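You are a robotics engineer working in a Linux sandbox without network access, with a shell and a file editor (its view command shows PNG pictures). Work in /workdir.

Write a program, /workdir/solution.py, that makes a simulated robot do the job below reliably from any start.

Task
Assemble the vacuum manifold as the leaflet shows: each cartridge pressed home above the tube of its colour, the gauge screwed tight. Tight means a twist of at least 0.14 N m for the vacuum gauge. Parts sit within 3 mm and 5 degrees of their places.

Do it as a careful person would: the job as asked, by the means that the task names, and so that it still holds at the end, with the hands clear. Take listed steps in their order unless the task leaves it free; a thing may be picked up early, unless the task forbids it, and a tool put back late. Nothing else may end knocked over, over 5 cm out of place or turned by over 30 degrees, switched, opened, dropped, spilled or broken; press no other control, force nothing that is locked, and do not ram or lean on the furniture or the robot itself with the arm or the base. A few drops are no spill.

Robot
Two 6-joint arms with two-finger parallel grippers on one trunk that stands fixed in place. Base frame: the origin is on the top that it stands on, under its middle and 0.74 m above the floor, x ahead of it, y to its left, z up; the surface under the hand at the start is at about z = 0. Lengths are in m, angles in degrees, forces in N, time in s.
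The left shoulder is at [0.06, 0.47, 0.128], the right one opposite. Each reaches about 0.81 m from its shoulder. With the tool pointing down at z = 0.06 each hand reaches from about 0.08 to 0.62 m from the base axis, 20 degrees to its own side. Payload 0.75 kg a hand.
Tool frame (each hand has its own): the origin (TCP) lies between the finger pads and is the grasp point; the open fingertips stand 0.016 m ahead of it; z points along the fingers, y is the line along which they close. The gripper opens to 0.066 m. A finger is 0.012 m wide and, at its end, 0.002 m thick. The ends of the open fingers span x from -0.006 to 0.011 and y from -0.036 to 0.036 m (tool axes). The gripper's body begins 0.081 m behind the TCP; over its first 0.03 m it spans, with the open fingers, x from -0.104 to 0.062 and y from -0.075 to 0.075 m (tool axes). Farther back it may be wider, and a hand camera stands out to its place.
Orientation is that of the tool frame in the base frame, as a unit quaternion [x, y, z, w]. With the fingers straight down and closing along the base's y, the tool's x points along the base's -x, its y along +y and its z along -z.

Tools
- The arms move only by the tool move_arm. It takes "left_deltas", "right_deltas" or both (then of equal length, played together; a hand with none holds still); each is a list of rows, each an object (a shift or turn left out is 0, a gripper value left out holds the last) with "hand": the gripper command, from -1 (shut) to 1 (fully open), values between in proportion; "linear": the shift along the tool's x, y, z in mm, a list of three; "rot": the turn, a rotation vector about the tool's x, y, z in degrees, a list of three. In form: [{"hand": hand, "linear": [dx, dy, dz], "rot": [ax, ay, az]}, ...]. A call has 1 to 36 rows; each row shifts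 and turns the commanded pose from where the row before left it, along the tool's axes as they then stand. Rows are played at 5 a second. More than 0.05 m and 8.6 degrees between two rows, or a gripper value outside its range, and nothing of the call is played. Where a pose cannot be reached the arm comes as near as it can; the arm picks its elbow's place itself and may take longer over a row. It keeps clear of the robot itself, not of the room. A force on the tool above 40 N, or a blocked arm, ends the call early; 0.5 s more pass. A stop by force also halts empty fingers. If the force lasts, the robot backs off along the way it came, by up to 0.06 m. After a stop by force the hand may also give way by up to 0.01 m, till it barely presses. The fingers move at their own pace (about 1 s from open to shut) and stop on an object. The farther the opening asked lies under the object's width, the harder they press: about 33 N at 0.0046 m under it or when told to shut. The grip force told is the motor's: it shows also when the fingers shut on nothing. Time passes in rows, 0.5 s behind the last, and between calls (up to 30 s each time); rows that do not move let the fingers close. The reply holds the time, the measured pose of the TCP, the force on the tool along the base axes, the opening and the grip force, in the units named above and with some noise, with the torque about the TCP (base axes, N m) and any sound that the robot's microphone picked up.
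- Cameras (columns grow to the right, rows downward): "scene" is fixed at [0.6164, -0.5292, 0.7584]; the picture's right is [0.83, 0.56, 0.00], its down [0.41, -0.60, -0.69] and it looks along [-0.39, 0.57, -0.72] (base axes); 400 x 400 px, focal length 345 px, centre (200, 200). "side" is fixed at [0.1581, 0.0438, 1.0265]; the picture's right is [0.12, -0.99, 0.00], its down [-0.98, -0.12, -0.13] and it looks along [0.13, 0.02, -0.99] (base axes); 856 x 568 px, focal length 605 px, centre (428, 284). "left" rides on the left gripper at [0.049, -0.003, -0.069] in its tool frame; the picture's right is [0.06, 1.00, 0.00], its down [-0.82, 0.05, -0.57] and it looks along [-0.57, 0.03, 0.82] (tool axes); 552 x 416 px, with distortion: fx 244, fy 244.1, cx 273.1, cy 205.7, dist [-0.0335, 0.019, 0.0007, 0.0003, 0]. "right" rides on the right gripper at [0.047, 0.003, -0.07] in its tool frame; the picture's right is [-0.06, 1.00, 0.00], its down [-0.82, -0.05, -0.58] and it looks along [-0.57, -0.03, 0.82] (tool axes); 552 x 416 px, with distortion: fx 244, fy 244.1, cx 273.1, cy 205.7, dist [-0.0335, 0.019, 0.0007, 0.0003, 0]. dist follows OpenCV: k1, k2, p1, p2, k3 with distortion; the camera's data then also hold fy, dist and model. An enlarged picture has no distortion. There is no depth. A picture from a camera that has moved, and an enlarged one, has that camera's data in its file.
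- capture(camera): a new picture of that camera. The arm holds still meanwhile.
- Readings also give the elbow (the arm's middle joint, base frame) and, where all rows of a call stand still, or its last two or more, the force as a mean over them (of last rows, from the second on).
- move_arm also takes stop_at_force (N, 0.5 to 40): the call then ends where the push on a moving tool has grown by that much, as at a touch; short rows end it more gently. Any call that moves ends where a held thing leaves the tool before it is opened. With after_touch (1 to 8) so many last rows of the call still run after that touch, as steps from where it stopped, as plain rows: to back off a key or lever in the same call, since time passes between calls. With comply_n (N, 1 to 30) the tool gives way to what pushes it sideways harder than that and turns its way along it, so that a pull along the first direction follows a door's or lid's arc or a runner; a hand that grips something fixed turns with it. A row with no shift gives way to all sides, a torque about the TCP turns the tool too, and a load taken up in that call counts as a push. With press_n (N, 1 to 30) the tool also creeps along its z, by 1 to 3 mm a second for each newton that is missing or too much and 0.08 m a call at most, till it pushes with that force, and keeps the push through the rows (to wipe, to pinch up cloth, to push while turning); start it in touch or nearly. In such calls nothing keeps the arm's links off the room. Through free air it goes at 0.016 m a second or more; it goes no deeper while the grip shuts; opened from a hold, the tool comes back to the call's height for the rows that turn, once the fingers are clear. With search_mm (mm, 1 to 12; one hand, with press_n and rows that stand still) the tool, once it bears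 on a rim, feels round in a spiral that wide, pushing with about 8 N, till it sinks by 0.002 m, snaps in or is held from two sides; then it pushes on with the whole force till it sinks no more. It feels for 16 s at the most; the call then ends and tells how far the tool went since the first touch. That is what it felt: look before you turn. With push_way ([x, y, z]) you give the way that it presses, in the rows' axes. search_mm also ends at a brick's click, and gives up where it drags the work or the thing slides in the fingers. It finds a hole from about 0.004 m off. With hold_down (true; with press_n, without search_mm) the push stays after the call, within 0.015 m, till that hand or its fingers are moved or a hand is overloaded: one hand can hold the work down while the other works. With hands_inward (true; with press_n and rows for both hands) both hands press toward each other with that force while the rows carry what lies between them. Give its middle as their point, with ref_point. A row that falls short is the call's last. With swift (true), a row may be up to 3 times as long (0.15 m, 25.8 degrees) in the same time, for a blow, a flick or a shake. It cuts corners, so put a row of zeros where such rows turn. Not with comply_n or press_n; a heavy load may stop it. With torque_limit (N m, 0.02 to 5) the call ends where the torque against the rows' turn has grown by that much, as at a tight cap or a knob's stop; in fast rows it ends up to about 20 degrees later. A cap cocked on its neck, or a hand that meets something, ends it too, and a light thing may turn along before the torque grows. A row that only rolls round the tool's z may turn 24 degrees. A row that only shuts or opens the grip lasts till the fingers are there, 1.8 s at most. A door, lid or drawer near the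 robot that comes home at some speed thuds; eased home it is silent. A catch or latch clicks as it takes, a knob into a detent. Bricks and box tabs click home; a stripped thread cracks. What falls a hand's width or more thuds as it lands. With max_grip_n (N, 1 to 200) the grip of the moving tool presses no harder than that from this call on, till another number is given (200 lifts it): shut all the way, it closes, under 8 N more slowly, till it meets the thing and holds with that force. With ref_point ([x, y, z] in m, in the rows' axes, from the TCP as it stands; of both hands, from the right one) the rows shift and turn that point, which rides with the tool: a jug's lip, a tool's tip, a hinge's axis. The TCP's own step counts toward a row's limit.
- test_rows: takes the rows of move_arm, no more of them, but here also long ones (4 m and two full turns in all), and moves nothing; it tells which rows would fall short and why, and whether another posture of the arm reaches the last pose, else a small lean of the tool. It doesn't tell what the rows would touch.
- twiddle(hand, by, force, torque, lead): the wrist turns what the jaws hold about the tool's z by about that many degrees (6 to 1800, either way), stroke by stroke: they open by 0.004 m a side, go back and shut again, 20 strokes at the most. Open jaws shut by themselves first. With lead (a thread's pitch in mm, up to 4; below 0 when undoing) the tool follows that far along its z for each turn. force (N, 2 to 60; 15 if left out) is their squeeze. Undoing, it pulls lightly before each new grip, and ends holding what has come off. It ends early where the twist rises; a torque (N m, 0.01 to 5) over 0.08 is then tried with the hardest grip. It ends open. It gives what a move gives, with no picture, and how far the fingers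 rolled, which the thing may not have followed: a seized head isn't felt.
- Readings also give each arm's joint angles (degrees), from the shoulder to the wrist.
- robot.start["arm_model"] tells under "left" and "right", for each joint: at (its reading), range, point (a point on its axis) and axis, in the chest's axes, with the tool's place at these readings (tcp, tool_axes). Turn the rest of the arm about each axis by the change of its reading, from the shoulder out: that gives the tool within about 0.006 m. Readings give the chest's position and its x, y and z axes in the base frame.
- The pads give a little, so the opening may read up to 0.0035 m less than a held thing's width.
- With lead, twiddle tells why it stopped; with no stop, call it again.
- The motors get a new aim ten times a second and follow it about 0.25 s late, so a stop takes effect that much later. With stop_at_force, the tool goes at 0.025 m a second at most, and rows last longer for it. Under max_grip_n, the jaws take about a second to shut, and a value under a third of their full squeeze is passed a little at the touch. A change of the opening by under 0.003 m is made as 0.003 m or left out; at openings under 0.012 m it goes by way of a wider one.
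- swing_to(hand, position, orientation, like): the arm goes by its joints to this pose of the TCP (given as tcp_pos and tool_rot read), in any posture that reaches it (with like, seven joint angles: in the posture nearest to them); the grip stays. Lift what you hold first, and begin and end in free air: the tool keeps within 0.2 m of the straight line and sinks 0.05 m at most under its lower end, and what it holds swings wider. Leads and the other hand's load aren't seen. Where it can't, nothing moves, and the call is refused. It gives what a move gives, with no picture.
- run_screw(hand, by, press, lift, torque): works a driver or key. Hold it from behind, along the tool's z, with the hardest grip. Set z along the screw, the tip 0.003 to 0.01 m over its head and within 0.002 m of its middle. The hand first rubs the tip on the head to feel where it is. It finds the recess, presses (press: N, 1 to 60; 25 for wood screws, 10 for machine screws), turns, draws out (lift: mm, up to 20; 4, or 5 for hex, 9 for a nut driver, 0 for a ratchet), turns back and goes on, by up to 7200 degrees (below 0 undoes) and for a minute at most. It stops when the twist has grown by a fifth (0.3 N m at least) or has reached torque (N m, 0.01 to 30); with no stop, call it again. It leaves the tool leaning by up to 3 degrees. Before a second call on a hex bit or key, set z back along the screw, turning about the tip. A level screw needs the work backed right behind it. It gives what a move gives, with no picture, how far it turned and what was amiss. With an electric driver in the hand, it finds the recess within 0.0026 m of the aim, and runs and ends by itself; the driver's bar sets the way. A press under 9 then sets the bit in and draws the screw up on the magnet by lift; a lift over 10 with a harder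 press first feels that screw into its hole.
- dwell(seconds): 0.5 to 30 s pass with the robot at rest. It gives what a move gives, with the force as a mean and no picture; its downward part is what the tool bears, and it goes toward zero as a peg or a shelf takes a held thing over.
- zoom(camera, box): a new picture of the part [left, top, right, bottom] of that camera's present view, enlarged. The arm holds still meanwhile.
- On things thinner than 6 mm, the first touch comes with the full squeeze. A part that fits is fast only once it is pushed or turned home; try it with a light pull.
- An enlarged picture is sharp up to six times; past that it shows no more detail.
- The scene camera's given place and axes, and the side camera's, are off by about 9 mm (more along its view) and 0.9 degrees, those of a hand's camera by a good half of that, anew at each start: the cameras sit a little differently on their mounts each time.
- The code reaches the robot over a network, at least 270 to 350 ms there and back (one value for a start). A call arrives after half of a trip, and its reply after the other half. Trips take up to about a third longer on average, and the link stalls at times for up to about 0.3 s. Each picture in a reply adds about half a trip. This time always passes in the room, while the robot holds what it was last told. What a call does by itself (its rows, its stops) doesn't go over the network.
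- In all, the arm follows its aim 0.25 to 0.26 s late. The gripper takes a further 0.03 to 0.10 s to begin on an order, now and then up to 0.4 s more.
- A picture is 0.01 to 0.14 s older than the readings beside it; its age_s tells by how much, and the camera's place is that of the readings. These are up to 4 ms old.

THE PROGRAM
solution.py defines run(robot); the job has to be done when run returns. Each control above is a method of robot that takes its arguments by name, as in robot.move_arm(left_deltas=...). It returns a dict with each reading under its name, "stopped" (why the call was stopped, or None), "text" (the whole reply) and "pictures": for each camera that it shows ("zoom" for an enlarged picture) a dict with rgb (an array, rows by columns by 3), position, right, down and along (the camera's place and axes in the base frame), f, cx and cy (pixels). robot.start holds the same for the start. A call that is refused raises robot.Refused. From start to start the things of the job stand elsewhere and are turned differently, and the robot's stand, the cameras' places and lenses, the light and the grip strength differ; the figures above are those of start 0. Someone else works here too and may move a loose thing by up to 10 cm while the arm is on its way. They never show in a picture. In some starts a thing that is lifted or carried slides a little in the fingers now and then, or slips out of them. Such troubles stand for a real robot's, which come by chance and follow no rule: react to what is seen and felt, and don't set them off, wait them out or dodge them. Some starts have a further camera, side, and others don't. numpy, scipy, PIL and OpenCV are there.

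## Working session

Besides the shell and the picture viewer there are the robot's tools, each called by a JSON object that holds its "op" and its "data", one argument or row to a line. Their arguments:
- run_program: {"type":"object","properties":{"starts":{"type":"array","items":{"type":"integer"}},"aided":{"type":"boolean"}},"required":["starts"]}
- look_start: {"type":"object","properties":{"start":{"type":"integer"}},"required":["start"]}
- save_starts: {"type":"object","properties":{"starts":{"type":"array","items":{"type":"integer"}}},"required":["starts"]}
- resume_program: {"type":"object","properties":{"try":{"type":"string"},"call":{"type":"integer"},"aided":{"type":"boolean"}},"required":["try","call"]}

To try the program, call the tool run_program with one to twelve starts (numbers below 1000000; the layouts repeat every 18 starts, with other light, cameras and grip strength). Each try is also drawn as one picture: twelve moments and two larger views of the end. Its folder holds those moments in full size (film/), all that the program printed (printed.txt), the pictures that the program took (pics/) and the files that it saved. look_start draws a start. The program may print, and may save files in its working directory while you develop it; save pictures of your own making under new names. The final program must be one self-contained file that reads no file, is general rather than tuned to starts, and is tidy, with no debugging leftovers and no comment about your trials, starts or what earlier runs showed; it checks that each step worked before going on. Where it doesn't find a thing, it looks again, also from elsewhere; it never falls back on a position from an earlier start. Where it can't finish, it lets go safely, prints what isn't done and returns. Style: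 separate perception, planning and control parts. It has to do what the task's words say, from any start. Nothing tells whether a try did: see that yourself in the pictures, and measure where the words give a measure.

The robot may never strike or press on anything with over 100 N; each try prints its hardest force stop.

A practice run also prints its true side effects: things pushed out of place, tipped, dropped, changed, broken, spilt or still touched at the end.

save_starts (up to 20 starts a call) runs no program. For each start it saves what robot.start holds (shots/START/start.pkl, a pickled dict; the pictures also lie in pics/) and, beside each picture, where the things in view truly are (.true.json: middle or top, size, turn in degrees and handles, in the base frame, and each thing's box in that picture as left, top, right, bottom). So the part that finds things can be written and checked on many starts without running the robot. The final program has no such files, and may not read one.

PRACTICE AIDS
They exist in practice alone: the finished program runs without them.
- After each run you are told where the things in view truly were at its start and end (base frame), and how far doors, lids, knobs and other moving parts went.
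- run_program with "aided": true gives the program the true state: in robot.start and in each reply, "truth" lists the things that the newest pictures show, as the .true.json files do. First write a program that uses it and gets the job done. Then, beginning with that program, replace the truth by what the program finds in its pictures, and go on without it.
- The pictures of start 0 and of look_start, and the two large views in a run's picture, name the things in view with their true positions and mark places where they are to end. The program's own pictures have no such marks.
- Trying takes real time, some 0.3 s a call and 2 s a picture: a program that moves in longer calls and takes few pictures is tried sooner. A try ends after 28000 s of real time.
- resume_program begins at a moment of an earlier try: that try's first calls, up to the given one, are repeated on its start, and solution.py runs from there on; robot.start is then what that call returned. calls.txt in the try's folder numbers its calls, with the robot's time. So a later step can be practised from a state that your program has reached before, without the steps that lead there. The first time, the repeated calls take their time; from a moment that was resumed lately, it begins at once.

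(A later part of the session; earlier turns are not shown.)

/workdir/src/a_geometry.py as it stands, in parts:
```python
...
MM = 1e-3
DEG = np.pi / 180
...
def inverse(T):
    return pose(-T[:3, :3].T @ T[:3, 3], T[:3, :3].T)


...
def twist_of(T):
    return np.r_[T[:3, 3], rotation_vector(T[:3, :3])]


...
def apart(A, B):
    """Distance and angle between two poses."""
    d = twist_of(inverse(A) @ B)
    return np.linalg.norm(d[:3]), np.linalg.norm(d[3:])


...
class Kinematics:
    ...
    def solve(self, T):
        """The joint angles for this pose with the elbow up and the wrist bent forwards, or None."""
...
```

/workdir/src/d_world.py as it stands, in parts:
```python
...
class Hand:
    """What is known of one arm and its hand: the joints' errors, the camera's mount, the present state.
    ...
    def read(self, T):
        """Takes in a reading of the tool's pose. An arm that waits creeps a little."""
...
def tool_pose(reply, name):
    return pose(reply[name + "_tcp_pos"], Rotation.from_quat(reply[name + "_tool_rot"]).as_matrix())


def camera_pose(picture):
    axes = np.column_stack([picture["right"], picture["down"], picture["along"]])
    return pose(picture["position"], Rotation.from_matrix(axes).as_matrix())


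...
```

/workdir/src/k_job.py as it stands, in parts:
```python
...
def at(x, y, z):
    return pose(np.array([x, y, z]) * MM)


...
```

```bash
cd /workdir; cat dev/harness.py | head -150
```

```text
import pickle, time, traceback, io, zlib, base64
np.set_printoptions(precision=1,suppress=True,linewidth=190)
class Recorder:
    def __init__(self, robot):
        self._r=robot; self.start=robot.start; self.Refused=robot.Refused; self.log=[]; self.notes=[]; self.last=robot.start; self.truth={}
    def __getattr__(self, name):
        def f(**kw):
            r=getattr(self._r,name)(**kw); self.last=r if 'time_s' in r else self.last
            c=dict(r); c['pictures']={k:dict(p,rgb=cv2.imencode('.png',p['rgb'])[1]) for k,p in (r.get('pictures') or {}).items()}
            self.log.append((name,kw,c)); self.truth.update({t['name']:t for t in r.get('truth') or []})
            if r.get('stopped'): say('   STOPPED:',str(r['stopped'])[:110])
            if r.get('heard'): say('   HEARD',r['heard'])
            return r
        return f
    def save(self):
        pickle.dump(dict(start=self.start,log=self.log,notes=self.notes),open('log.pkl','wb'))
        open('notes.txt','w').write('\n'.join(SAID)+'\n')
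SAID=[]; REC=[]; QUIET=[True]
def say(*a):
    SAID.append('%3d '%(len(REC[0].log) if REC else 0)+' '.join(str(x) for x in a))
def mmdeg(T):
    t=twist_of(T); return '%s %s'%(t[:3]/MM,t[3:]/DEG)
def wrapm(cls,name,after=None,before=None):
    orig=getattr(cls,name)
    def f(self,*a,**k):
        b=before(self,*a,**k) if before else None
        r=orig(self,*a,**k)
        if after: after(self,r,b,*a,**k)
        return r
    setattr(cls,name,f)
def _trouble(self,*a): Exception.__init__(self,*a); say('TROUBLE',*a)
Trouble.__init__=_trouble
wrapm(Arm,'follow',before=lambda s,*a,**k:s.hand.posture.reading,
      after=lambda s,ok,q0,path,*a,**k:s.robot.notes.append(('move',s.hand.name,q0,s.hand.reading_for(path[-1]),s.hand.posture.reading,s.lead.copy(),ok,s.strain.copy(),len(s.robot.log))))
def _slid(s,ok,b,T,*a,**k):
    n=s.hand.name; say('  slide %.0f: off'%(b/MM),(s.hand.pose()[:3,3]-T[:3,3])/MM,'%.1f°'%(apart(s.hand.pose(),T)[1]/DEG),'F',np.array(s.reply[n+'_contact_force']))
wrapm(Arm,'slide',before=lambda s,T,*a,**k:apart(s.hand.pose(),T)[0],after=_slid)
wrapm(Arm,'grip',after=lambda s,r,b,gap,**k:say('  grip %.0f -> %.1f'%(gap/MM,s.hand.gap/MM),s.reply[s.hand.name+'_grip_force']))
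wrapm(Screwing,'turn',before=lambda s,*a,**k:s.hand.pose(),after=lambda s,r,b,angle,*a,**k:say('  turn %.0f: %.0f'%(angle/DEG,apart(b,s.hand.pose())[1]/DEG),'tq',s.arm.reply[s.hand.name+'_ft_torque'],tru('gauge'),tru('tank')))
_fit=fit_shape; LASTFIT=[None]
def fit_shape(*a,**k):
    LASTFIT[0]=_fit(*a,**k); return LASTFIT[0]
def _tracked(s,ok,b,shot,thing,*a):
    if QUIET[0] or b is None: return
    T=s.world.expect(shot.camera,thing.chain())[0]; f=LASTFIT[0]; R=shot.pose()[:3,:3]
    if ok: say('  %s see'%shot.hand.name[0],thing.name,'q%.2f n%d'%(f.quality,f.count),'moved',R@(apply(T,thing.middle)-apply(b,thing.middle))/MM,R@b[:3,:3]@twist_of(inverse(b)@T)[3:]/DEG)
    elif f: say('  %s MISS'%shot.hand.name[0],thing.name,'q%.2f n%d'%(f.quality,f.count))
def _pretrack(s,shot,thing,*a):
    LASTFIT[0]=None
    return s.world.expect(shot.camera,thing.chain())[0] if thing.known() and thing not in shot.seen else None
wrapm(Eyes,'track',before=_pretrack,after=_tracked)
wrapm(Eyes,'discover',after=lambda s,ok,b,shot,thing,rests,*a:QUIET[0] or say('  discover',thing.name,ok,mmdeg(thing.pose()) if ok else ''))
wrapm(Eyes,'choose',before=lambda s,shot,thing,places,*a:thing.placement and thing.placement.local(),
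      after=lambda s,ok,b,shot,thing,places,*a:say('  choose',thing.name,ok and [p[1] for p in places].index(thing.placement),'slid '+mmdeg(inverse(b)@thing.placement.local()) if ok and b is not None else '',tru(thing.name)))
PENDING=[]
def overlay():
    while PENDING:
        eyes,shot,n,poses,balls=PENDING.pop()
        im=cv2.resize(shot.view.rgb,None,fx=2,fy=2,interpolation=cv2.INTER_CUBIC); k=2
        m=cv2.resize(shot.view.clear,None,fx=2,fy=2,interpolation=cv2.INTER_NEAREST); im[cv2.Canny(m*255,50,100)>0]=(255,128,0)
        for th in eyes.world.things if not QUIET[0] else ():
            if th.known():
                T,_=eyes.world.expect(shot.camera,th.chain())
                o=eyes.outliner(shot.view,th,th.pose())(T)
                if len(o):
                    P=apply(T,o.points); px=shot.view.project(P)[P[:,2]>0]
                    for p in px[shot.view.shows(px)]: cv2.circle(im,tuple((((p+.5)*k-.5)*16).astype(int).tolist()),18,(0,255,255) if th in shot.seen else (255,0,255),-1,cv2.LINE_AA,4)
        cv2.putText(im,'%d %s'%(n,shot.hand.name[0]),(5,30),0,1,(255,255,0),2); cv2.imwrite('v%03d.jpg'%n,im[:,:,::-1],[1,85])
        eyes.robot.notes.append(('shot',n,shot.hand.name,shot.pose(),{th.name:th.pose() for th in eyes.world.things if th.known()},[t.name for t in shot.seen],shot.hand.table_rgb,shot.hand.gap,shot.hand.mount.local(),np.zeros((0,4)),np.packbits(shot.view.clear)))
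wrapm(Eyes,'shoot',before=lambda *a,**k:overlay(),after=lambda s,shot,b,*a,**k:PENDING.append((s,shot,len(s.robot.log),0,0)))
wrapm(Arm,'call',before=lambda *a,**k:overlay())
def tru(name):
    for n,t in REC[0].truth.items():
        if all(w in n for w in name.split()): return '%s z%s yaw%s tilt%s'%(t['centre'],t['foot_top_z'],t['yaw'],t['tilt'])
    return ''
def now(): return 't=%.0f'%REC[0].last.get('time_s',0)
def lean(a): return 'lean %.0f'%(np.arcsin(np.clip(a.grasp.T[2,0],-1,1))/DEG if a.grasp.T[2,2]<=0 else np.sign(a.grasp.T[2,0])*180-np.arcsin(a.grasp.T[2,0])/DEG)
wrapm(Handling,'take',before=lambda s,a,**k:say('TAKE',s.hand.name,s.thing.name,now(),lean(a),'open %.0f cost %.1f'%(a.opening/MM,a.cost)))
wrapm(Placing,'run',before=lambda s:s.access and say('PUT',s.thing.name,'on',s.site.parent and s.site.parent.name,now(),'h %.0f open %.0f cost %.1f'%(s.access.height/MM,s.access.opening/MM,s.access.cost)),
      after=lambda s,r,b:say('PLACED',s.thing.name,off(s) if s.thing.known() else 'LOST',tru(s.thing.name)))
def off(s):
    T=inverse(s.site.pose())@s.thing.pose(); R=s.site.pose()[:3,:3]
    return '%s tilt %s'%(R@T[:3,3]/MM,(R@T[:3,2])[:2]/DEG)
wrapm(Placing,'observe',after=lambda s,r,b:s.site.parent and say('  foot',off(s),'doubt %.2f'%(s.doubt()/MM),tru(s.thing.name)))
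wrapm(Placing,'is_in',after=lambda s,r,b:say('  IN' if r else '  NOT IN','%.1f + %.1f'%(s.height()/MM,s.thing.slope()/MM)))
wrapm(Placing,'watch',before=lambda s:say('  WATCH'))
wrapm(Screwing,'run',before=lambda s:say('SCREW',s.hand.name,now(),lean(s.access),'stroke %.0f'%(s.stroke.angle/DEG)),after=lambda s,r,b:say('SCREWED',r,mmdeg(s.thing.placement.local()),tru('gauge'),tru('tank')))
wrapm(Scout,'find',before=lambda s,t,*a:say('FIND',t.name,now()))
wrapm(Scout,'verify',before=lambda s,t,*a,**k:say('VERIFY',t.name,now()))
def save_state(job,name):
    overlay()
    for h in job.world.hands: h.lens.rgb=h.lens.soft=h.lens.tones=None
    class P(pickle.Pickler):
        def persistent_id(self,o): return 'ROBOT' if o is REC[0] else o.__name__ if isinstance(o,type) and globals().get(o.__name__) is o else None
    for a in job.body.arms.values(): a.reply=None
    with open('state_%s.pkl'%name,'wb') as f: P(f).dump(job)
    say('STATE',name)
def load_state(text,robot):
    class U(pickle.Unpickler):
        def persistent_load(self,n): return robot if n=='ROBOT' else globals()[n]
    job=U(io.BytesIO(zlib.decompress(base64.b85decode(text)))).load(); QUIET[0]=False
    global Hand
    for h in job.world.hands:
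        if h.lens.clear is None: h.lens=Hand(h.name,dict(robot.start,arm_model=ARM)).lens if 0 else h.lens; h.lens.clear=np.ones(h.lens.size[::-1],np.uint8)
    H=Hand; Hand=lambda n,s:job.world.hands[n=='right']; fresh=Job(robot); Hand=H
    for a,b in zip(job.world.things,fresh.world.things):
        for k,v in vars(b).items():
            if k in ('shape','grasps','rests') or not hasattr(a,k): setattr(a,k,v)
    for a,b in zip(job.sites.values(),fresh.sites.values()): vars(a).update({k:v for k,v in vars(b).items() if k!='parent'})
    for a,b in [(job,fresh),(job.body,fresh.body),(job.scout,fresh.scout),(job.scout.eyes,fresh.scout.eyes),*zip(job.body.arms.values(),fresh.body.arms.values())]:
        for k,v in vars(b).items():
            if not hasattr(a,k): setattr(a,k,v)
    for h,a in job.body.arms.items() if robot.start.get('time_s') else ():
        T=tool_pose(robot.start,h.name); h.gap=robot.start[h.name+'_finger_gap']
        if apart(h.kinematics.forward(h.posture.reading),T)[0]>5*MM: h.read(T); h.wobbles=(); a.rested_at=h.posture.reading; a.lead,a.strain,a.scatter=np.zeros((3,6))
    return job
_rows=Arm.rows
def _droprows(s,rows,**k):
    load=s.world.held_by(s.hand); D=globals().get('DROP',{})
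    if load and load.name in D and len(rows)>14 and s.hand.pose()[2,3]<0.25:
        i=int(D.pop(load.name)*(len(rows)-8)); rows=[dict(r) for r in rows]; rows=rows[:i+3]+[{'hand':-1}]*5; rows[i]['hand']=grip_value(load.width+0.010); say('PROVOKED DROP',load.name)
    return _rows(s,rows,**k)
Arm.rows=_droprows
wrapm(Job,'survey',after=lambda s,*a,**k:(overlay(),QUIET.__setitem__(0,False),save_state(s,'survey')))
wrapm(Job,'bring',after=lambda s,r,b,th:save_state(s,th.name.replace(' ','_')))
wrapm(Job,'screw_in_gauge',after=lambda s,r,b:save_state(s,'tight'))
wrapm(Receiving,'run',before=lambda s:say('RECEIVE',s.hand.name,now(),lean(s.meeting.taking),[ (q/DEG).round() for q in s.meeting.postures[::2]]),after=lambda s,r,b:say('RECEIVED',tru(s.thing.name)))
_run=run
def run(robot):
    rec=Recorder(robot); REC.append(rec)
    try:
        if 'experiment' in globals(): experiment(load_state(STATE,rec))
        elif 'STATE' in globals():
            job=load_state(STATE,rec)
            if 'prepare' in globals(): prepare(job)
            try:
                for th in list(job.sites)[len(job.done):]:
                    if th is not job.gauge or not job.screwed_in.holds(th):
                        job.bring(th)
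                        if th is job.gauge: job.screw_in_gauge()
                    job.done.append(th)
            except Trouble as t: print(t)
            job.withdraw()
        else: _run(rec)
    except Exception: say(traceback.format_exc()); print(traceback.format_exc()[-400:])
    overlay(); say('END',now()); rec.save()
```

```bash
cd /workdir; python3 - <<'E'
import pickle,numpy as np
np.set_printoptions(precision=1,suppress=True,linewidth=200)
L=pickle.load(open('runs/043_start89/log.pkl','rb'))
for i in list(range(421,445))+list(range(618,630)):
    n,kw,r=L['log'][i-1]
    if 'left_tcp_pos' in r: print(i,n,list(kw)[:1],r['time_s'],np.array(r['left_tcp_pos'])*1000,r['left_joint angles'],r['left_contact_force'],r['left_finger_gap'])
    else:
        p=list(r['pictures'].values()); print(i,n,kw.get('camera'),np.array(p[0]['position'])*1000 if p else '')
E
sed -n 1,75p src/e_eyes.py
```

```text
421 move_arm ['left_deltas'] 883.8 [269.2  48.8 176.4] [88.4, 32.2, 0.0, 91.7, -83.3, 96.8, -53.0] [0.3, -1.3, 2.3] 0.014
422 zoom left [200.8  39.2 226.1]
423 capture left [200.8  39.2 225.9]
424 move_arm ['left_deltas'] 887.5 [269.6  47.7 166.9] [88.3, 33.7, 0.0, 91.9, -83.8, 96.8, -51.3] [0.5, -0.7, 2.9] 0.014
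425 zoom left [200.7  38.2 215.7]
426 test_rows None 
427 move_arm ['right_deltas'] 893.6 [270.   47.9 165.8] [88.3, 33.7, 0.0, 92.0, -83.9, 96.9, -51.3] [-0.5, 2.0, 2.2] 0.014
428 capture right [ 340.6 -106.9  291.9]
429 zoom left [201.1  38.3 214.8]
430 zoom right [ 340.7 -106.7  291.9]
431 move_arm ['left_deltas'] 899.0 [271.7  48.9 164.7] [88.0, 33.8, 0.0, 91.7, -83.4, 96.7, -51.6] [0.4, -3.9, -2.8] 0.014
432 move_arm ['left_deltas'] 901.0 [271.6  47.4 157.3] [88.0, 35.2, 0.0, 91.4, -83.7, 97.1, -50.6] [-1.3, 11.3, 11.7] 0.014
433 move_arm ['left_deltas'] 902.8 [271.7  47.6 157.2] [88.0, 35.1, 0.0, 91.2, -83.3, 97.1, -49.9] [0.8, 4.6, 20.0] 0.014
434 zoom left [203.   37.5 206. ]
435 zoom right [ 340.9 -106.2  292. ]
436 move_arm ['left_deltas'] 907.3 [271.3  43.6 163.5] [88.1, 35.1, 0.0, 89.6, -83.1, 97.4, -51.6] [-0.1, 2.5, -3.4] 0.014
437 zoom left [203.   32.9 213. ]
438 move_arm ['left_deltas'] 910.0 [270.2  45.8 162.5] [88.2, 34.5, 0.0, 90.8, -83.1, 96.9, -51.3] [-0.6, -11.2, -5.0] 0.014
439 zoom left [202.   35.5 212. ]
440 zoom right [ 341.  -105.9  291.8]
441 move_arm ['left_deltas'] 914.1 [271.4  47.2 164. ] [88.0, 34.4, 0.0, 90.9, -83.3, 97.2, -51.4] [1.5, -11.4, -4.1] 0.014
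442 move_arm ['left_deltas'] 916.2 [271.7  46.6 157.2] [88.0, 35.3, 0.0, 91.4, -84.0, 97.0, -50.3] [-2.4, -2.1, 9.1] 0.014
443 move_arm ['left_deltas'] 918.0 [272.   47.5 157.1] [88.0, 35.0, 0.0, 91.4, -83.4, 96.8, -49.2] [-0.1, -0.5, 17.7] 0.014
444 zoom left [203.1  38.1 206.2]
618 zoom left [225.3  18.6 250.5]
619 move_arm ['left_deltas'] 1215.2 [271.8  44.6 183.5] [84.7, 40.0, 0.0, 65.2, -65.8, 109.5, -64.3] [1.4, -13.5, -0.8] 0.0137
620 zoom left [223.5  18.9 249.4]
621 zoom right [ 360.8 -117.5  279. ]
622 move_arm ['left_deltas'] 1220.0 [271.9  43.6 186.5] [84.7, 39.9, 0.0, 64.8, -65.9, 109.6, -64.5] [-0.2, -4.1, 0.0] 0.0137
623 move_arm ['left_deltas'] 1221.8 [273.7  44.4 180. ] [84.6, 40.6, 0.0, 65.4, -66.2, 109.5, -64.1] [-1.5, -1.9, 3.7] 0.0137
624 move_arm ['left_deltas'] 1223.7 [273.4  44.8 177.6] [84.6, 40.6, 0.0, 66.0, -66.2, 109.3, -64.2] [1.8, -16.7, -2.0] 0.0137
625 move_arm ['left_deltas'] 1225.8 [272.5  45.7 175. ] [84.7, 40.6, 0.0, 66.3, -66.0, 109.2, -63.4] [-1.5, 0.7, 9.3] 0.014
626 move_arm ['left_deltas'] 1227.7 [272.9  47.2 167.5] [84.3, 40.8, 0.0, 66.4, -64.2, 108.8, -62.2] [0.2, -3.3, 13.6] 0.014
627 zoom left [226.   21.  234.2]
628 zoom right [ 361.  -117.4  278.5]
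629 move_arm ['left_deltas'] 1232.5 [273.3  46.8 168.6] [84.4, 40.8, 0.0, 66.6, -64.7, 108.7, -62.6] [-1.4, -8.3, -2.4] 0.0137


# =============================================================================
# Perception, part 3: taking pictures and finding the things in them
# =============================================================================

FREE_ON_TABLE, PROPPED = spread_of((100, 100, 0.3), (0.15, 0.15, 30)), spread_of((100, 100, 10), (9, 9, 30))
NUDGED = spread_of((5, 5, 0.5), (0.3, 0.3, 4))


class Shot:
    """A hand camera's picture with the chain that the camera hung on."""

    def __init__(self, hand, view):
        self.hand, self.view, self.camera = hand, view, (*hand.chain(), hand.mount)
        self.seen = set()

    def pose(self):
        return follow(self.camera)[0]


class Eyes:
    FAINT_FIT, GOOD_FIT, SURE_FIT = 0.3, 0.5, 0.6

    def __init__(self, robot, world):
        self.robot, self.world, self.rng = robot, world, np.random.default_rng(0)
        self.finger_fits = []

    def shoot(self, hand, close_on=None):
        """Takes a picture, enlarged around the given solids where that pays."""
        window = self.window(hand, close_on) if close_on else None
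        if window:
            picture = self.robot.zoom(camera=hand.name, box=window)["pictures"]["zoom"]
        else:
            picture = self.robot.capture(camera=hand.name)["pictures"][hand.name]
        hand.read(camera_pose(picture) @ inverse(hand.mount.T))
        for moved in self.world.hands:
            if moved is hand or self.world.held_by(moved):
                moved.add_wobble()
        shot = Shot(hand, View(picture))
        self.balance(shot)
        if not window and hand.gap > 0.05 and not self.world.held_by(hand):
            self.see_fingers(shot)
        self.cover_robot(shot.view, hand, shot.pose())
        return shot

    def window(self, hand, solids):
        corners = apply(inverse(hand.pose() @ hand.mount.local()), solids.corners())
        pixels, size = hand.lens.project(corners), hand.lens.size
        low, high = np.clip(pixels.min(0) - 15, 0, size), np.clip(pixels.max(0) + 15, 0, size)
        finest = hand.lens.focal * 0.25 * MM / np.median(np.linalg.norm(corners, axis=1))
        half = max(*((high - low) / size), finest, 1 / 6) * size / 2
        middle = np.clip((low + high) / 2, half, size - half)
        return np.r_[middle - half, middle + half].astype(int).tolist() if half[0] < 0.4 * size[0] else None

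    def balance(self, shot):
        """Judges all colours against the table's, taken from the greenest pixels where it should show."""
        view, camera, hand = shot.view, shot.pose(), shot.hand
        pixels = (np.mgrid[0.02:1:0.03, 0.02:1:0.03].reshape(2, -1).T * view.size)
        targets = apply(camera, view.rays(pixels))
        reach, index, _ = self.world.solids().cast(camera[:3, 3], targets)
        spots = (camera[:3, 3] + (targets - camera[:3, 3]) * np.minimum(reach, 9)[:, None])[:, :2]
        rgb = view.soft[view.nearest(pixels)] + 1
        rgb = rgb[(index == 0) & ((spots > TABLE_AREA[0]) & (spots < TABLE_AREA[1])).all(1)
                  & (rgb[:, 1] > 0.4 * np.percentile(rgb[:, 1], 80))]
        if len(rgb) > 30 or hand.table_rgb is None:
            greenness = rgb[:, 1] / rgb[:, 0]
            table = np.median(rgb[greenness >= np.percentile(greenness, 70)], 0)
            for _ in range(3):
                alike = (np.abs(colour_features(rgb, table)) < (0.05, 0.08, 0.6)).all(1)
                table = np.median(rgb[alike], 0) if alike.any() else table
            hand.table_rgb = table
        view.classify(hand.table_rgb)

    def cover_robot(self, view, hand, camera):
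```

```bash
cd /workdir; export OMP_NUM_THREADS=1; cat dev/ld.py; python3 - <<'E'
exec(open('/workdir/dev/ld.py').read())
import pickle
np.set_printoptions(precision=2,suppress=True,linewidth=200)
L=pickle.load(open('runs/043_start89/log.pkl','rb'))
h=Hand('left',L['start'])
last=None
for i in list(range(421,445))+list(range(618,630)):
    n,kw,r=L['log'][i-1]
    if 'left_tcp_pos' in r: last=tool_pose(r,'left'); print(i,n,h.kinematics.solve(last)/DEG)
    elif kw.get('camera')=='left':
        p=list(r['pictures'].values())[0]; T=camera_pose(p)@inverse(h.mount.T); print(i,n,(T[:3,3]-last[:3,3])/MM,apart(T,last)[1]/DEG,h.kinematics.solve(T)/DEG)
for e in L['notes']:
    if e[0]=='shot' and 422<=e[1]<=444 and e[2]=='left':
        P=e[4]; site=P['lid']@at(0,0,21.5); print(e[1],'cam',e[3][:3,3]/MM,'foot',P['blue cartridge'][:3,3]/MM,'site',site[:3,3]/MM, 'mount',e[8][:3,3]/MM)
    if e[0]=='move' and 421<=e[-1]<=444 and e[1]=='left': print('move',e[-1],e[2]/DEG,e[3]/DEG,e[4]/DEG)
E
```

```text
import pickle,glob,io,zlib,base64,sys,time
exec(''.join(open(f).read() for f in sorted(glob.glob('/workdir/src/*.py'))))
exec(open('/workdir/dev/harness.py').read().split('_run=run')[0])
def job_of(run,state):
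    d=glob.glob('/workdir/runs/%s*'%run)[0]; L=pickle.load(open(d+'/log.pkl','rb'))
    class R: start=L['start']; Refused=Exception
    rec=Recorder(R); REC[:]=[rec]
    return load_state(base64.b85encode(zlib.compress(open(d+'/state_%s.pkl'%state,'rb').read())),rec),L
421 move_arm [ 88.35  32.25  91.61 -83.26  96.74 -53.  ]
422 zoom [ 0.43 -3.2   0.82] 0.14657173688934888 [ 88.31  32.63  90.71 -83.37  96.7  -53.66]
423 capture [ 0.44 -3.18  0.62] 0.183121276388247 [ 88.31  32.64  90.73 -83.38  96.7  -53.66]
424 move_arm [ 88.33  33.6   91.89 -83.82  96.77 -51.32]
425 zoom [ 0.56 -3.37  0.78] 0.1060785430122692 [ 88.27  34.01  90.9  -83.9   96.73 -51.99]
427 move_arm [ 88.28  33.69  92.05 -83.94  96.71 -51.31]
429 zoom [ 0.63 -3.23  1.1 ] 0.11476619626221735 [ 88.21  34.11  90.99 -83.99  96.77 -52.03]
431 move_arm [ 88.02  33.81  91.67 -83.34  96.74 -51.54]
432 move_arm [ 88.04  35.18  91.37 -83.68  97.1  -50.56]
433 move_arm [ 88.    35.11  91.17 -83.26  97.03 -49.91]
434 zoom [ 0.61 -3.36  0.65] 0.0877932510026991 [ 87.94  35.53  90.17 -83.33  97.01 -50.56]
436 move_arm [ 88.05  35.07  89.58 -83.09  97.32 -51.6 ]
437 zoom [ 0.78 -3.63  1.06] 0.0889313337398585 [ 87.97  35.51  88.47 -83.21  97.3  -52.35]
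438 move_arm [ 88.22  34.44  90.83 -83.09  96.8  -51.25]
439 zoom [ 0.74 -3.75  0.79] 0.08637098053973585 [ 88.14  34.92  89.72 -83.19  96.77 -51.97]
441 move_arm [ 88.04  34.37  90.89 -83.27  97.12 -51.42]
442 move_arm [ 88.05  35.2   91.47 -83.97  96.94 -50.29]
443 move_arm [ 87.98  34.98  91.39 -83.36  96.77 -49.11]
444 zoom [ 0.52 -3.58  0.98] 0.18157842164975507 [ 87.94  35.36  90.4  -83.49  96.71 -49.88]
618 zoom [ 2.9  -7.27 28.28] 25.154539538430377 [ 84.43  40.62  63.49 -65.96 109.32 -64.8 ]
619 move_arm [ 84.71  39.95  65.29 -65.72 109.46 -64.21]
620 zoom [ 1.21 -3.31  0.97] 0.13533975464552211 [ 84.62  40.58  63.93 -65.98 109.57 -65.03]
622 move_arm [ 84.72  39.9   64.75 -65.88 109.58 -64.55]
623 move_arm [ 84.54  40.6   65.26 -66.17 109.51 -64.17]
624 move_arm [ 84.6   40.56  65.86 -66.12 109.21 -64.25]
625 move_arm [ 84.68  40.61  66.33 -65.94 109.19 -63.34]
626 move_arm [ 84.34  40.87  66.35 -64.19 108.87 -62.09]
627 zoom [ 1.38 -3.2   1.06] 0.20560228051025656 [ 84.23  41.42  65.04 -64.41 108.97 -62.97]
629 move_arm [ 84.42  40.7   66.7  -64.68 108.61 -62.54]
move 421 [ 38.76  25.83  88.01   2.42  65.67 108.82] [ 88.32  32.24  91.77 -83.22  96.59 -53.  ] [ 88.35  32.25  91.61 -83.26  96.74 -53.  ]
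422 cam [203.33  41.17 229.07] foot [286.15  53.72 150.64] site [286.1   57.3  120.24] mount [ 48.49  -5.13 -73.45]
423 cam [203.05  41.88 227.19] foot [285.58  54.66 148.51] site [286.2   57.1  120.45] mount [ 48.46  -5.14 -73.48]
move 424 [ 88.31  32.63  90.71 -83.37  96.7  -53.66] [ 88.27  33.79  91.82 -83.67  96.85 -51.25] [ 88.33  33.6   91.89 -83.82  96.77 -51.32]
425 cam [203.03  41.01 216.11] foot [286.62  53.34 138.48] site [286.16  57.08 120.46] mount [ 48.46  -5.15 -73.48]
429 cam [202.49  41.25 214.85] foot [285.8   53.73 137.99] site [286.11  57.01 120.55] mount [ 48.46  -5.19 -73.5 ]
move 431 [ 88.21  34.11  90.99 -83.99  96.77 -52.03] [ 88.07  33.98  91.45 -83.25  96.68 -51.56] [ 88.02  33.81  91.67 -83.34  96.74 -51.54]
move 432 [ 88.02  33.81  91.67 -83.34  96.74 -51.54] [ 88.07  35.63  91.77 -83.01  96.44 -49.6 ] [ 88.04  35.18  91.37 -83.68  97.1  -50.56]
move 433 [ 88.04  35.18  91.37 -83.68  97.1  -50.56] [ 88.07  35.63  91.77 -83.01  96.44 -49.6 ] [ 88.    35.11  91.17 -83.26  97.03 -49.91]
434 cam [204.62  40.79 206.59] foot [288.14  53.23 129.18] site [286.04  57.08 120.58] mount [ 48.47  -5.2  -73.49]
move 436 [ 87.94  35.53  90.17 -83.33  97.01 -50.56] [ 87.94  34.72  89.99 -83.46  97.13 -51.56] [ 88.05  35.07  89.58 -83.09  97.32 -51.6 ]
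437 cam [204.52  36.4  213.69] foot [288.13  49.64 135.95] site [286.03  57.08 120.58] mount [ 48.47  -5.2  -73.49]
move 438 [ 87.97  35.51  88.47 -83.21  97.3  -52.35] [ 88.22  33.87  91.18 -83.12  96.9  -51.39] [ 88.22  34.44  90.83 -83.09  96.8  -51.25]
439 cam [203.29  39.02 212.4 ] foot [286.46  51.59 134.37] site [286.03  57.08 120.58] mount [ 48.47  -5.2  -73.49]
move 441 [ 88.14  34.92  89.72 -83.19  96.77 -51.97] [ 88.04  34.24  91.22 -83.3   96.87 -51.39] [ 88.04  34.37  90.89 -83.27  97.12 -51.42]
move 442 [ 88.04  34.37  90.89 -83.27  97.12 -51.42] [ 88.04  35.89  91.52 -83.05  96.63 -49.43] [ 88.05  35.2   91.47 -83.97  96.94 -50.29]
move 443 [ 88.05  35.2   91.47 -83.97  96.94 -50.29] [ 88.04  35.89  91.52 -83.05  96.63 -49.43] [ 87.98  34.98  91.39 -83.36  96.77 -49.11]
444 cam [204.26  41.86 206.61] foot [282.36  51.7  130.78] site [286.02  57.07 120.57] mount [ 48.46  -5.2  -73.47]
```

```bash
cd /workdir; export OMP_NUM_THREADS=1; cat > dev/k1.py <<'E'
exec(open('/workdir/dev/ld.py').read())
np.set_printoptions(precision=1,suppress=True,linewidth=200)
def offsets(run):
    L=pickle.load(open('runs/%s/log.pkl'%run,'rb'))
    H={n:Hand(n,L['start']) for n in ('left','right')}
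    last={n:(tool_pose(L['start'],n),0.066,0) for n in H}
    for i,(n,kw,r) in enumerate(L['log'],1):
        if 'left_tcp_pos' in r and n=='move_arm':
            for k in H: last[k]=(tool_pose(r,k),r[k+'_finger_gap'],r[k+'_grip_force'])
        elif kw.get('camera') in H:
            k=kw['camera']; p=list(r['pictures'].values())[0]; T=camera_pose(p)@inverse(H[k].mount.T)
            yield i,k,twist_of(inverse(last[k][0])@T)/np.r_[[MM]*3,[DEG]*3],last[k][1]/MM,last[k][2],last[k][0]
if __name__=='__main__':
    for i,k,t,gap,f,T in offsets(sys.argv[1]):
        if k=='left' and (i<420 and i%3==0 or 380<i<425 or i>550): print(i,k,t,gap,f,'tool y',T[:3,1])
E
python3 dev/k1.py 043_start89 | head -90
```

```text
48 left [-1.8  1.9 -0.4 -0.1 -0.1  0.2] 29.3 33.4 tool y [1.  0.1 0. ]
51 left [ 0.3  3.6  0.  -0.2 -0.   0. ] 29.3 33.0 tool y [ 0.1 -1.   0. ]
54 left [ 0.1  3.6 -0.3 -0.1 -0.1  0.1] 29.3 33.2 tool y [ 0.1 -1.   0. ]
93 left [-0.7  0.6  0.9 -0.  -0.1  0. ] 65.9 0.1 tool y [ 0.6  0.8 -0.3]
129 left [-1.6  2.8  0.1 -0.2 -0.1  0.3] 65.9 0.0 tool y [ 0.8 -0.4 -0.4]
135 left [-1.5  2.4  0.4 -0.1 -0.   0.1] 65.9 0.0 tool y [ 0.8 -0.4 -0.4]
141 left [-1.6  2.5  0.2 -0.2 -0.1  0.1] 65.9 0.1 tool y [ 0.8 -0.4 -0.4]
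162 left [-1.4  1.1  0.8 -0.1 -0.1  0.2] 65.9 0.2 tool y [ 0.7  0.3 -0.7]
192 left [ 0.4  3.7  0.4 -0.1 -0.   0.1] 65.9 0.1 tool y [ 0.1 -1.   0.3]
213 left [-1.8  1.9 -0.3 -0.1 -0.1  0. ] 57.3 32.5 tool y [ 1.  0. -0.]
228 left [ 2.   1.9  0.3 -0.2 -0.   0.1] 57.3 33.3 tool y [-1.  -0.1 -0. ]
357 left [-0.3  0.6  1.1 -0.1 -0.1  0. ] 65.9 0.1 tool y [ 0.3  0.6 -0.7]
360 left [-0.3  0.6  1.1 -0.1  0.   0.1] 65.9 0.1 tool y [ 0.3  0.6 -0.7]
396 left [-1.3  0.7  0.8  0.  -0.   0.1] 65.9 0.0 tool y [ 0.4  0.5 -0.8]
398 left [-1.6  0.5  0.7  0.  -0.1  0.2] 65.9 0.0 tool y [ 0.4  0.5 -0.8]
402 left [-1.2  0.9  0.9  0.  -0.   0.2] 65.9 0.2 tool y [ 0.4  0.5 -0.8]
407 left [-1.2  0.8  1.  -0.1 -0.1  0.1] 65.9 0.1 tool y [ 0.4  0.5 -0.8]
412 left [ 1.9  1.3 -0.  -0.1  0.   0.1] 37.1 0.0 tool y [-0.9  0.3 -0. ]
414 left [ 2.   1.7 -0.2 -0.1 -0.   0. ] 37.1 0.2 tool y [-0.9  0.3 -0. ]
418 left [ 1.8  1.4 -0.2 -0.1  0.1  0. ] 14.0 32.9 tool y [-0.9  0.3  0. ]
422 left [ 0.7  3.3 -0.2 -0.1 -0.   0.1] 14.0 33.1 tool y [ 0.2 -1.   0. ]
423 left [ 0.5  3.2 -0.2 -0.1 -0.   0.2] 14.0 33.1 tool y [ 0.2 -1.   0. ]
556 left [ 1.2  0.6  0.  -0.1 -0.   0.1] 14.0 32.8 tool y [-0.5  0.9 -0. ]
557 left [ 1.2  0.8  0.3 -0.1 -0.   0.1] 14.0 32.8 tool y [-0.5  0.9 -0. ]
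564 left [ 1.1 -0.2 -1.   0.1  0.   0.1] 29.3 0.0 tool y [-0.5  0.9  0. ]
567 left [ 1.3  0.5  0.2 -0.1  0.1  0.1] 37.1 0.2 tool y [-0.5  0.9 -0. ]
569 left [ 1.4  0.5 -0.1 -0.  -0.   0.1] 37.1 0.1 tool y [-0.5  0.9 -0. ]
574 left [ 1.1  0.4 -0.2 -0.1  0.   0.1] 14.0 32.9 tool y [-0.5  0.9  0. ]
578 left [-1.4  2.2 -0.2 -0.  -0.1  0.2] 14.0 33.0 tool y [ 1.  -0.1  0. ]
579 left [-1.2  2.1  0.  -0.  -0.1  0.2] 14.0 33.0 tool y [ 1.  -0.1  0. ]
586 left [-1.4  2.1 -0.9 -0.1 -0.1  0.1] 28.9 0.1 tool y [ 1.  -0.1  0. ]
589 left [-1.5  1.8 -0.4 -0.1 -0.1  0.1] 37.1 0.1 tool y [ 1.  -0.1 -0. ]
591 left [-1.6  2.4  0.1 -0.  -0.   0. ] 37.1 0.0 tool y [ 1.  -0.1  0. ]
597 left [-1.5  2.4 -0.1 -0.1 -0.   0. ] 14.0 32.8 tool y [ 1.  -0.1 -0. ]
600 left [ 0.2  3.7 -0.9 -0.1 -0.1  0.1] 13.7 32.3 tool y [ 0.5 -0.9  0. ]
601 left [-0.   3.7 -0.8 -0.  -0.1  0.1] 13.7 32.3 tool y [ 0.5 -0.9  0. ]
604 left [ 0.7  3.3 -0.7 -0.  -0.1  0.1] 13.7 32.8 tool y [ 0.5 -0.8  0. ]
608 left [ 0.1  3.7 -0.4 -0.  -0.1  0.2] 13.7 32.7 tool y [ 0.5 -0.8  0. ]
615 left [ 0.3  3.2 -0.4  0.  -0.   0.1] 13.7 32.4 tool y [ 0.5 -0.8  0.1]
618 left [ 0.7  3.3 -0.8 -0.1  0.   0.1] 13.7 32.7 tool y [ 0.5 -0.8  0.1]
620 left [ 0.6  3.5 -0.9 -0.1 -0.1  0.1] 13.7 33.1 tool y [ 0.5 -0.8  0. ]
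627 left [ 0.7  3.5 -0.8 -0.1 -0.1  0.1] 14.0 33.1 tool y [ 0.5 -0.8  0. ]
632 left [ 0.6  3.4 -0.5 -0.1 -0.1  0.1] 29.6 0.0 tool y [ 0.5 -0.8  0. ]
```

```bash
cd /workdir; export OMP_NUM_THREADS=1; cat > dev/k2.py <<'E'
exec(open('/workdir/dev/ld.py').read())
np.set_printoptions(precision=2,suppress=True,linewidth=200)
import os
def pairs(run):
    L=pickle.load(open('%s/log.pkl'%run,'rb'))
    out={n:[(tool_pose(L['start'],n),camera_pose(L['start']['pictures'][n]),0)] for n in ('left','right')}
    last={n:tool_pose(L['start'],n) for n in out}; t=0
    for i,(n,kw,r) in enumerate(L['log'],1):
        if 'left_tcp_pos' in r and n=='move_arm':
            for k in out: last[k]=tool_pose(r,k)
        elif kw.get('camera') in out:
            k=kw['camera']; p=list(r['pictures'].values())[0]; out[k].append((last[k],camera_pose(p),i))
    return out,L
if __name__=='__main__':
  for run in sorted(glob.glob('/workdir/runs/%s*'%sys.argv[1])):
    P,L=pairs(run)
    for k,p in P.items():
        A=np.vstack([np.hstack([T[:3,:3],np.eye(3)]) for T,C,i in p]); b=np.concatenate([C[:3,3]-T[:3,3] for T,C,i in p])
        x=np.linalg.lstsq(A,b,rcond=None)[0]; r=(b-A@x).reshape(-1,3)
        print(run[-7:],k[0],len(p),'m',x[:3]/MM,'d',x[3:]/MM,'res sd',r.std(0)/MM,'start res',r[0]/MM)
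  print({k:(list(v) if isinstance(v,dict) else v) for k,v in L['log'][-1][2].items() if k!='text'})
  for n,kw,r in L['log']:
    if n in('zoom','capture'): print(n,{k:v for k,v in r.items() if k!='pictures'},[{k:v for k,v in p.items() if k!='rgb'} for p in r['pictures'].values()]); break
E
python3 dev/k2.py 043
```

```text
start84 l 37 m [ 44.81  -2.66 -66.46] d [-0.67 -0.8   0.29] res sd [0.15 0.14 0.2 ] start res [-0.15 -0.11 -0.07]
start84 r 91 m [ 47.27   2.79 -70.03] d [-0.45  0.37 -1.02] res sd [0.17 0.17 0.18] start res [-0.22  0.02  0.24]
start85 l 54 m [ 47.23  -2.81 -69.9 ] d [-0.99 -0.37  0.42] res sd [0.12 0.16 0.2 ] start res [ 0.08 -0.03  0.15]
start85 r 70 m [ 47.24   2.8  -70.13] d [-0.24  0.54 -1.08] res sd [0.15 0.13 0.2 ] start res [0.19 0.19 0.12]
start86 l 76 m [ 47.28  -2.78 -70.02] d [1.65 0.54 0.55] res sd [0.16 0.19 0.18] start res [0.06 0.05 0.2 ]
start86 r 83 m [ 47.31   2.84 -70.01] d [ 0.37 -0.74 -1.61] res sd [0.16 0.16 0.17] start res [ 0.09 -0.12 -0.05]
start87 l 105 m [ 47.26  -2.83 -70.09] d [-1.26 -0.18  0.31] res sd [0.18 0.17 0.19] start res [0.19 0.22 0.28]
start87 r 52 m [ 47.23   2.81 -69.92] d [-0.13  0.6  -1.11] res sd [0.18 0.18 0.18] start res [-0.09 -0.02  0.05]
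start88 l 50 m [ 47.26  -2.88 -70.  ] d [-0.76  1.06  0.39] res sd [0.2  0.16 0.19] start res [-0.02  0.16  0.15]
start88 r 77 m [ 48.99   2.95 -68.78] d [ 0.48  0.4  -1.21] res sd [0.18 0.17 0.19] start res [ 0.18  0.17 -0.03]
start89 l 110 m [ 47.27  -2.84 -70.04] d [ 0.1  -1.69  0.51] res sd [0.18 0.2  0.23] start res [ 0.22 -0.24 -0.27]
start89 r 117 m [ 47.26   2.81 -70.02] d [-0.81 -0.08 -1.51] res sd [0.18 0.18 0.19] start res [-0.17  0.06  0.25]
start90 l 98 m [ 47.26  -2.84 -69.98] d [1.   0.48 0.41] res sd [0.18 0.18 0.22] start res [-0.02  0.06 -0.22]
start90 r 93 m [ 47.25   2.82 -70.09] d [ 0.26 -0.42 -1.02] res sd [0.17 0.17 0.24] start res [ 0.13 -0.05  0.19]
start91 l 51 m [ 47.25  -2.84 -70.01] d [-1.56 -0.23  0.47] res sd [0.16 0.15 0.19] start res [ 0.21 -0.03 -0.32]
start91 r 75 m [ 47.23   2.83 -69.97] d [-0.21  0.74 -1.36] res sd [0.16 0.16 0.18] start res [ 0.09 -0.14 -0.16]
start92 l 60 m [ 47.3   -2.83 -70.15] d [ 0.97 -1.16  0.28] res sd [0.16 0.21 0.18] start res [ 0.13  0.03 -0.28]
start92 r 83 m [ 47.24   2.78 -70.08] d [-0.57 -0.49 -1.35] res sd [0.17 0.17 0.18] start res [-0.03 -0.08 -0.18]
start93 l 50 m [ 47.25  -2.83 -70.09] d [ 0.39 -1.53  0.39] res sd [0.17 0.14 0.19] start res [ 0.31 -0.09 -0.13]
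start93 r 73 m [ 47.27   2.83 -70.05] d [-0.7  -0.21 -1.48] res sd [0.19 0.17 0.19] start res [-0.12 -0.29  0.08]
start94 l 42 m [ 47.28  -2.83 -70.03] d [0.96 1.16 0.44] res sd [0.2  0.17 0.17] start res [-0.02 -0.06 -0.11]
start94 r 80 m [ 47.31   2.86 -70.03] d [ 0.6  -0.38 -1.44] res sd [0.16 0.18 0.2 ] start res [0.15 0.11 0.07]
start95 l 110 m [ 47.27  -2.86 -70.01] d [0.02 1.25 0.4 ] res sd [0.18 0.16 0.19] start res [ 0.3  -0.12  0.14]
start95 r 46 m [ 47.31   2.87 -70.18] d [ 0.68  0.16 -1.25] res sd [0.2  0.17 0.22] start res [ 0.02  0.13 -0.06]
{'stopped': None, 'time_s': 869.3, 'left_tcp_pos': [0.282, 0.544, 0.2848], 'left_tool_rot': [0.001, 1.0, 0.004, 0.01], 'left_contact_force': [-1.8, -0.9, 1.4], 'left_mean force': [-0.91, -0.51, 0.73], 'left_ft_torque': [0.11, 0.02, -0.02], 'left_finger_gap': 0.03, 'left_grip_force': 0.1, 'left_joint angles': [-18.4, -23.5, 0.0, 102.4, 0.0, 99.8, -18.6], 'left_elbow': [-0.0021, 0.45, 0.4272], 'right_tcp_pos': [0.2887, -0.5481, 0.2831], 'right_tool_rot': [-0.029, 0.999, -0.021, 0.008], 'right_contact_force': [7.3, -2.1, 4.8], 'right_mean force': [6.88, -1.83, 4.18], 'right_ft_torque': [0.02, -0.19, 0.02], 'right_finger_gap': 0.0659, 'right_grip_force': 0.1, 'right_joint angles': [-17.2, -22.4, 0.0, 101.9, -2.0, 98.9, -20.9], 'right_elbow': [0.003, -0.4521, 0.4281], "right joints allow a turn about the tool's z of": [190.0, -150.0], 'chest position': [0.0001, -0.0001, 0.1279], 'chest axes': [[1.0, 0.0, 0.0], [0.0, 1.0, 0.0], [0.0, 0.0, 1.0]], 'pictures': []}
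capture {'stopped': None, 'text': 'taken', 'taken': ''} [{'position': array([0.3 , 0.25, 0.49]), 'right': array([-0.94, -0.04, -0.34]), 'down': array([ 0.01,  0.99, -0.16]), 'along': array([ 0.34, -0.15, -0.93]), 'f': 244.0, 'cx': 273.1, 'cy': 205.7, 'fy': 244.1, 'dist': array([-0.03,  0.02,  0.  ,  0.  ,  0.  ]), 'model': 'radial', 'age_s': 0.122}]
```

```bash
cd /workdir; export OMP_NUM_THREADS=1; cat > dev/k3.py <<'E'
exec(open('/workdir/dev/k2.py').read().split("if __name__")[0])
allr=[];alla=[]
for run in sorted(glob.glob('/workdir/runs/043*')):
    P,L=pairs(run)
    for k,p in P.items():
        A=np.vstack([np.hstack([T[:3,:3],np.eye(3)]) for T,C,i in p]); b=np.concatenate([C[:3,3]-T[:3,3] for T,C,i in p])
        x=np.linalg.lstsq(A,b,rcond=None)[0]; r=(b-A@x).reshape(-1,3)/MM
        R=Rotation.from_matrix([T[:3,:3].T@C[:3,:3] for T,C,i in p]); a=(R.mean().inv()*R).as_rotvec()/DEG
        allr.append(r); alla.append(a)
        for rr,aa,(T,C,i) in zip(r,a,p):
            if np.linalg.norm(rr)>0.8 or np.linalg.norm(aa)>0.3: print(run[-7:],k[0],i,rr,aa,[n for n,_,_ in L['log'][i-4:i]])
r=np.vstack(allr); a=np.vstack(alla); print(len(r),np.percentile(np.linalg.norm(r,axis=1),[50,90,99,100]),np.percentile(np.linalg.norm(a,axis=1),[50,90,99,100]),a.std(0))
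E
python3 dev/k3.py; grep -n "class Kinematics" -A62 src/a_geometry.py; grep -n "\.read(\|mount\.T\|camera_pose" src/*.py
```

```text
start89 l 564 [ 0.17 -0.31  0.75] [ 0.08 -0.17 -0.09] ['move_arm', 'move_arm', 'move_arm', 'zoom']
start90 l 432 [ 0.47 -0.53  0.39] [-0.02  0.03  0.08] ['move_arm', 'capture', 'zoom', 'zoom']
start94 r 344 [-0.11 -0.11 -0.91] [ 0.14 -0.03  0.  ] ['test_rows', 'move_arm', 'zoom', 'capture']
start95 r 381 [ 0.11 -0.03  0.85] [-0.07  0.02  0.08] ['move_arm', 'capture', 'zoom', 'zoom']
1783 [0.27 0.45 0.66 0.92] [0.09 0.14 0.2  0.29] [0.06 0.06 0.05]
112:class Kinematics:
113-    """One arm: a waist, a shoulder and an elbow, then a wrist whose three axes meet."""
114-
115-    JOINTS = [0, 1, 3, 4, 5, 6]
116-
117-    def __init__(self, model, chest):
118-        pick = lambda key: np.array(model[key], float)[self.JOINTS]
119-        at, axes, points = pick("at") * DEG, unit(pick("axis")), pick("point") + chest
120-        self.limits = pick("range") * DEG
121-        self.signs = np.where([1, 0, 0, 1, 0, 1], np.sign(axes[0, 2]), 1.0)
122-        self.shoulder = points[1]
123-        upper = points[2] - points[1]
124-        self.upper = np.linalg.norm(upper)
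125-        outward = np.cross(axes[1], EZ)
126-        self.crook = np.arctan2(upper @ outward, upper[2]) - at[1]
127-        self.fore = np.linalg.norm(points[4] - points[2])
128-        self.hand = np.linalg.norm(np.array(model["tcp"]) + chest - points[4])
129-
130-    def chain(self, q):
131-        """The tool's pose, and each joint's axis and a point on it."""
132-        R, axes, frames = np.eye(3), [], []
133-        for axis, sign, angle in zip((EZ, EY, EY, EZ, EY, EZ), self.signs, q):
134-            axes.append(R @ axis * sign)
135-            R = R @ rotation(axis * sign * angle)
136-            frames.append(R)
137-        elbow = self.shoulder + frames[1] @ [np.sin(self.crook), 0, np.cos(self.crook)] * self.upper
138-        wrist = elbow + frames[2][:, 2] * self.fore
139-        points = np.array([self.shoulder, self.shoulder, elbow, wrist, wrist, wrist])
140-        return pose(wrist + R[:, 2] * self.hand, R), np.array(axes), points
141-
142-    def forward(self, q):
143-        return self.chain(q)[0]
144-
145-    def jacobian(self, q):
146-        """The TCP's shift and turn (base axes) for each joint's turn."""
147-        T, axes, points = self.chain(q)
148-        return np.hstack([np.cross(axes, T[:3, 3] - points), axes]).T
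149-
150-    def gravity(self, q):
151-        """The torque that the arm's own weight puts on each joint, in N m."""
152-        T, axes, points = self.chain(q)
153-        masses = ((points[1:3].mean(0), 0.8, 2), (points[2:4].mean(0), 0.7, 3), (apply(T, (-0.01, 0, -0.12)), 0.8, 6))
154-        levers = axes[:, 0] * -points[:, 1] + axes[:, 1] * points[:, 0]
155-        return sum(-9.81 * mass * (axes[:, 0] * c[1] - axes[:, 1] * c[0] + levers) * (np.arange(6) < borne_by)
156-                   for c, mass, borne_by in masses)
157-
158-    def solve(self, T):
159-        """The joint angles for this pose with the elbow up and the wrist bent forwards, or None."""
160-        reach = T[:3, 3] - T[:3, 2] * self.hand - self.shoulder
161-        span = np.linalg.norm(reach)
162-        if not abs(self.upper - self.fore) + 0.02 < span < self.upper + self.fore:
163-            return None
164-        corner = lambda a, b, c: np.arccos((a * a + b * b - c * c) / (2 * a * b))
165-        waist = np.arctan2(reach[1], reach[0])
166-        upper = np.arctan2(np.hypot(*reach[:2]), reach[2]) - corner(self.upper, span, self.fore)
167-        fore = upper + np.pi - corner(self.upper, self.fore, span)
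168-        W = (rotation(EZ * waist) @ rotation(EY * fore)).T @ T[:3, :3]
169-        wrist = np.arctan2(W[1, 2], W[0, 2]), np.arccos(min(W[2, 2], 1)), np.arctan2(W[2, 1], -W[2, 0])
170-        return np.array([waist, upper - self.crook, fore - upper + self.crook, *wrist]) * self.signs
171-
172-    def room(self, q):
173-        """How far the joints are from the nearest end of their range."""
174-        return min((q - self.limits[:, 0]).min(), (self.limits[:, 1] - q).min())
src/d_world.py:81:        self.mount = Placement(inverse(tool_pose(start, name)) @ camera_pose(start["pictures"][name]),
src/d_world.py:85:            self.lens.cover(apply(inverse(self.mount.T), hull))
src/d_world.py:133:def camera_pose(picture):
src/e_eyes.py:36:        hand.read(camera_pose(picture) @ inverse(hand.mount.T))
src/f_planning.py:122:    return shifted(T, spot - distance * sight - T[:3, :3] @ hand.mount.T[:3, 3])
src/g_transfers.py:277:        eye = apply(T, hand.mount.T[:3, 3])
src/g_transfers.py:282:            framed = hand.lens.shows(hand.lens.project(apply(inverse(T @ hand.mount.T), corners))).mean()
src/h_control.py:27:            hand.read(tool_pose(reply, hand.name))
src/i_scout.py:36:        earlier.append(apply(hand.pose(), hand.mount.T[:3, 3]))
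src/j_handling.py:200:        own = apply(self.hand.pose(), self.hand.mount.T[:3, 3])
src/j_handling.py:206:        self.viewpoints.append(apply(watcher.pose(), watcher.mount.T[:3, 3]))
```

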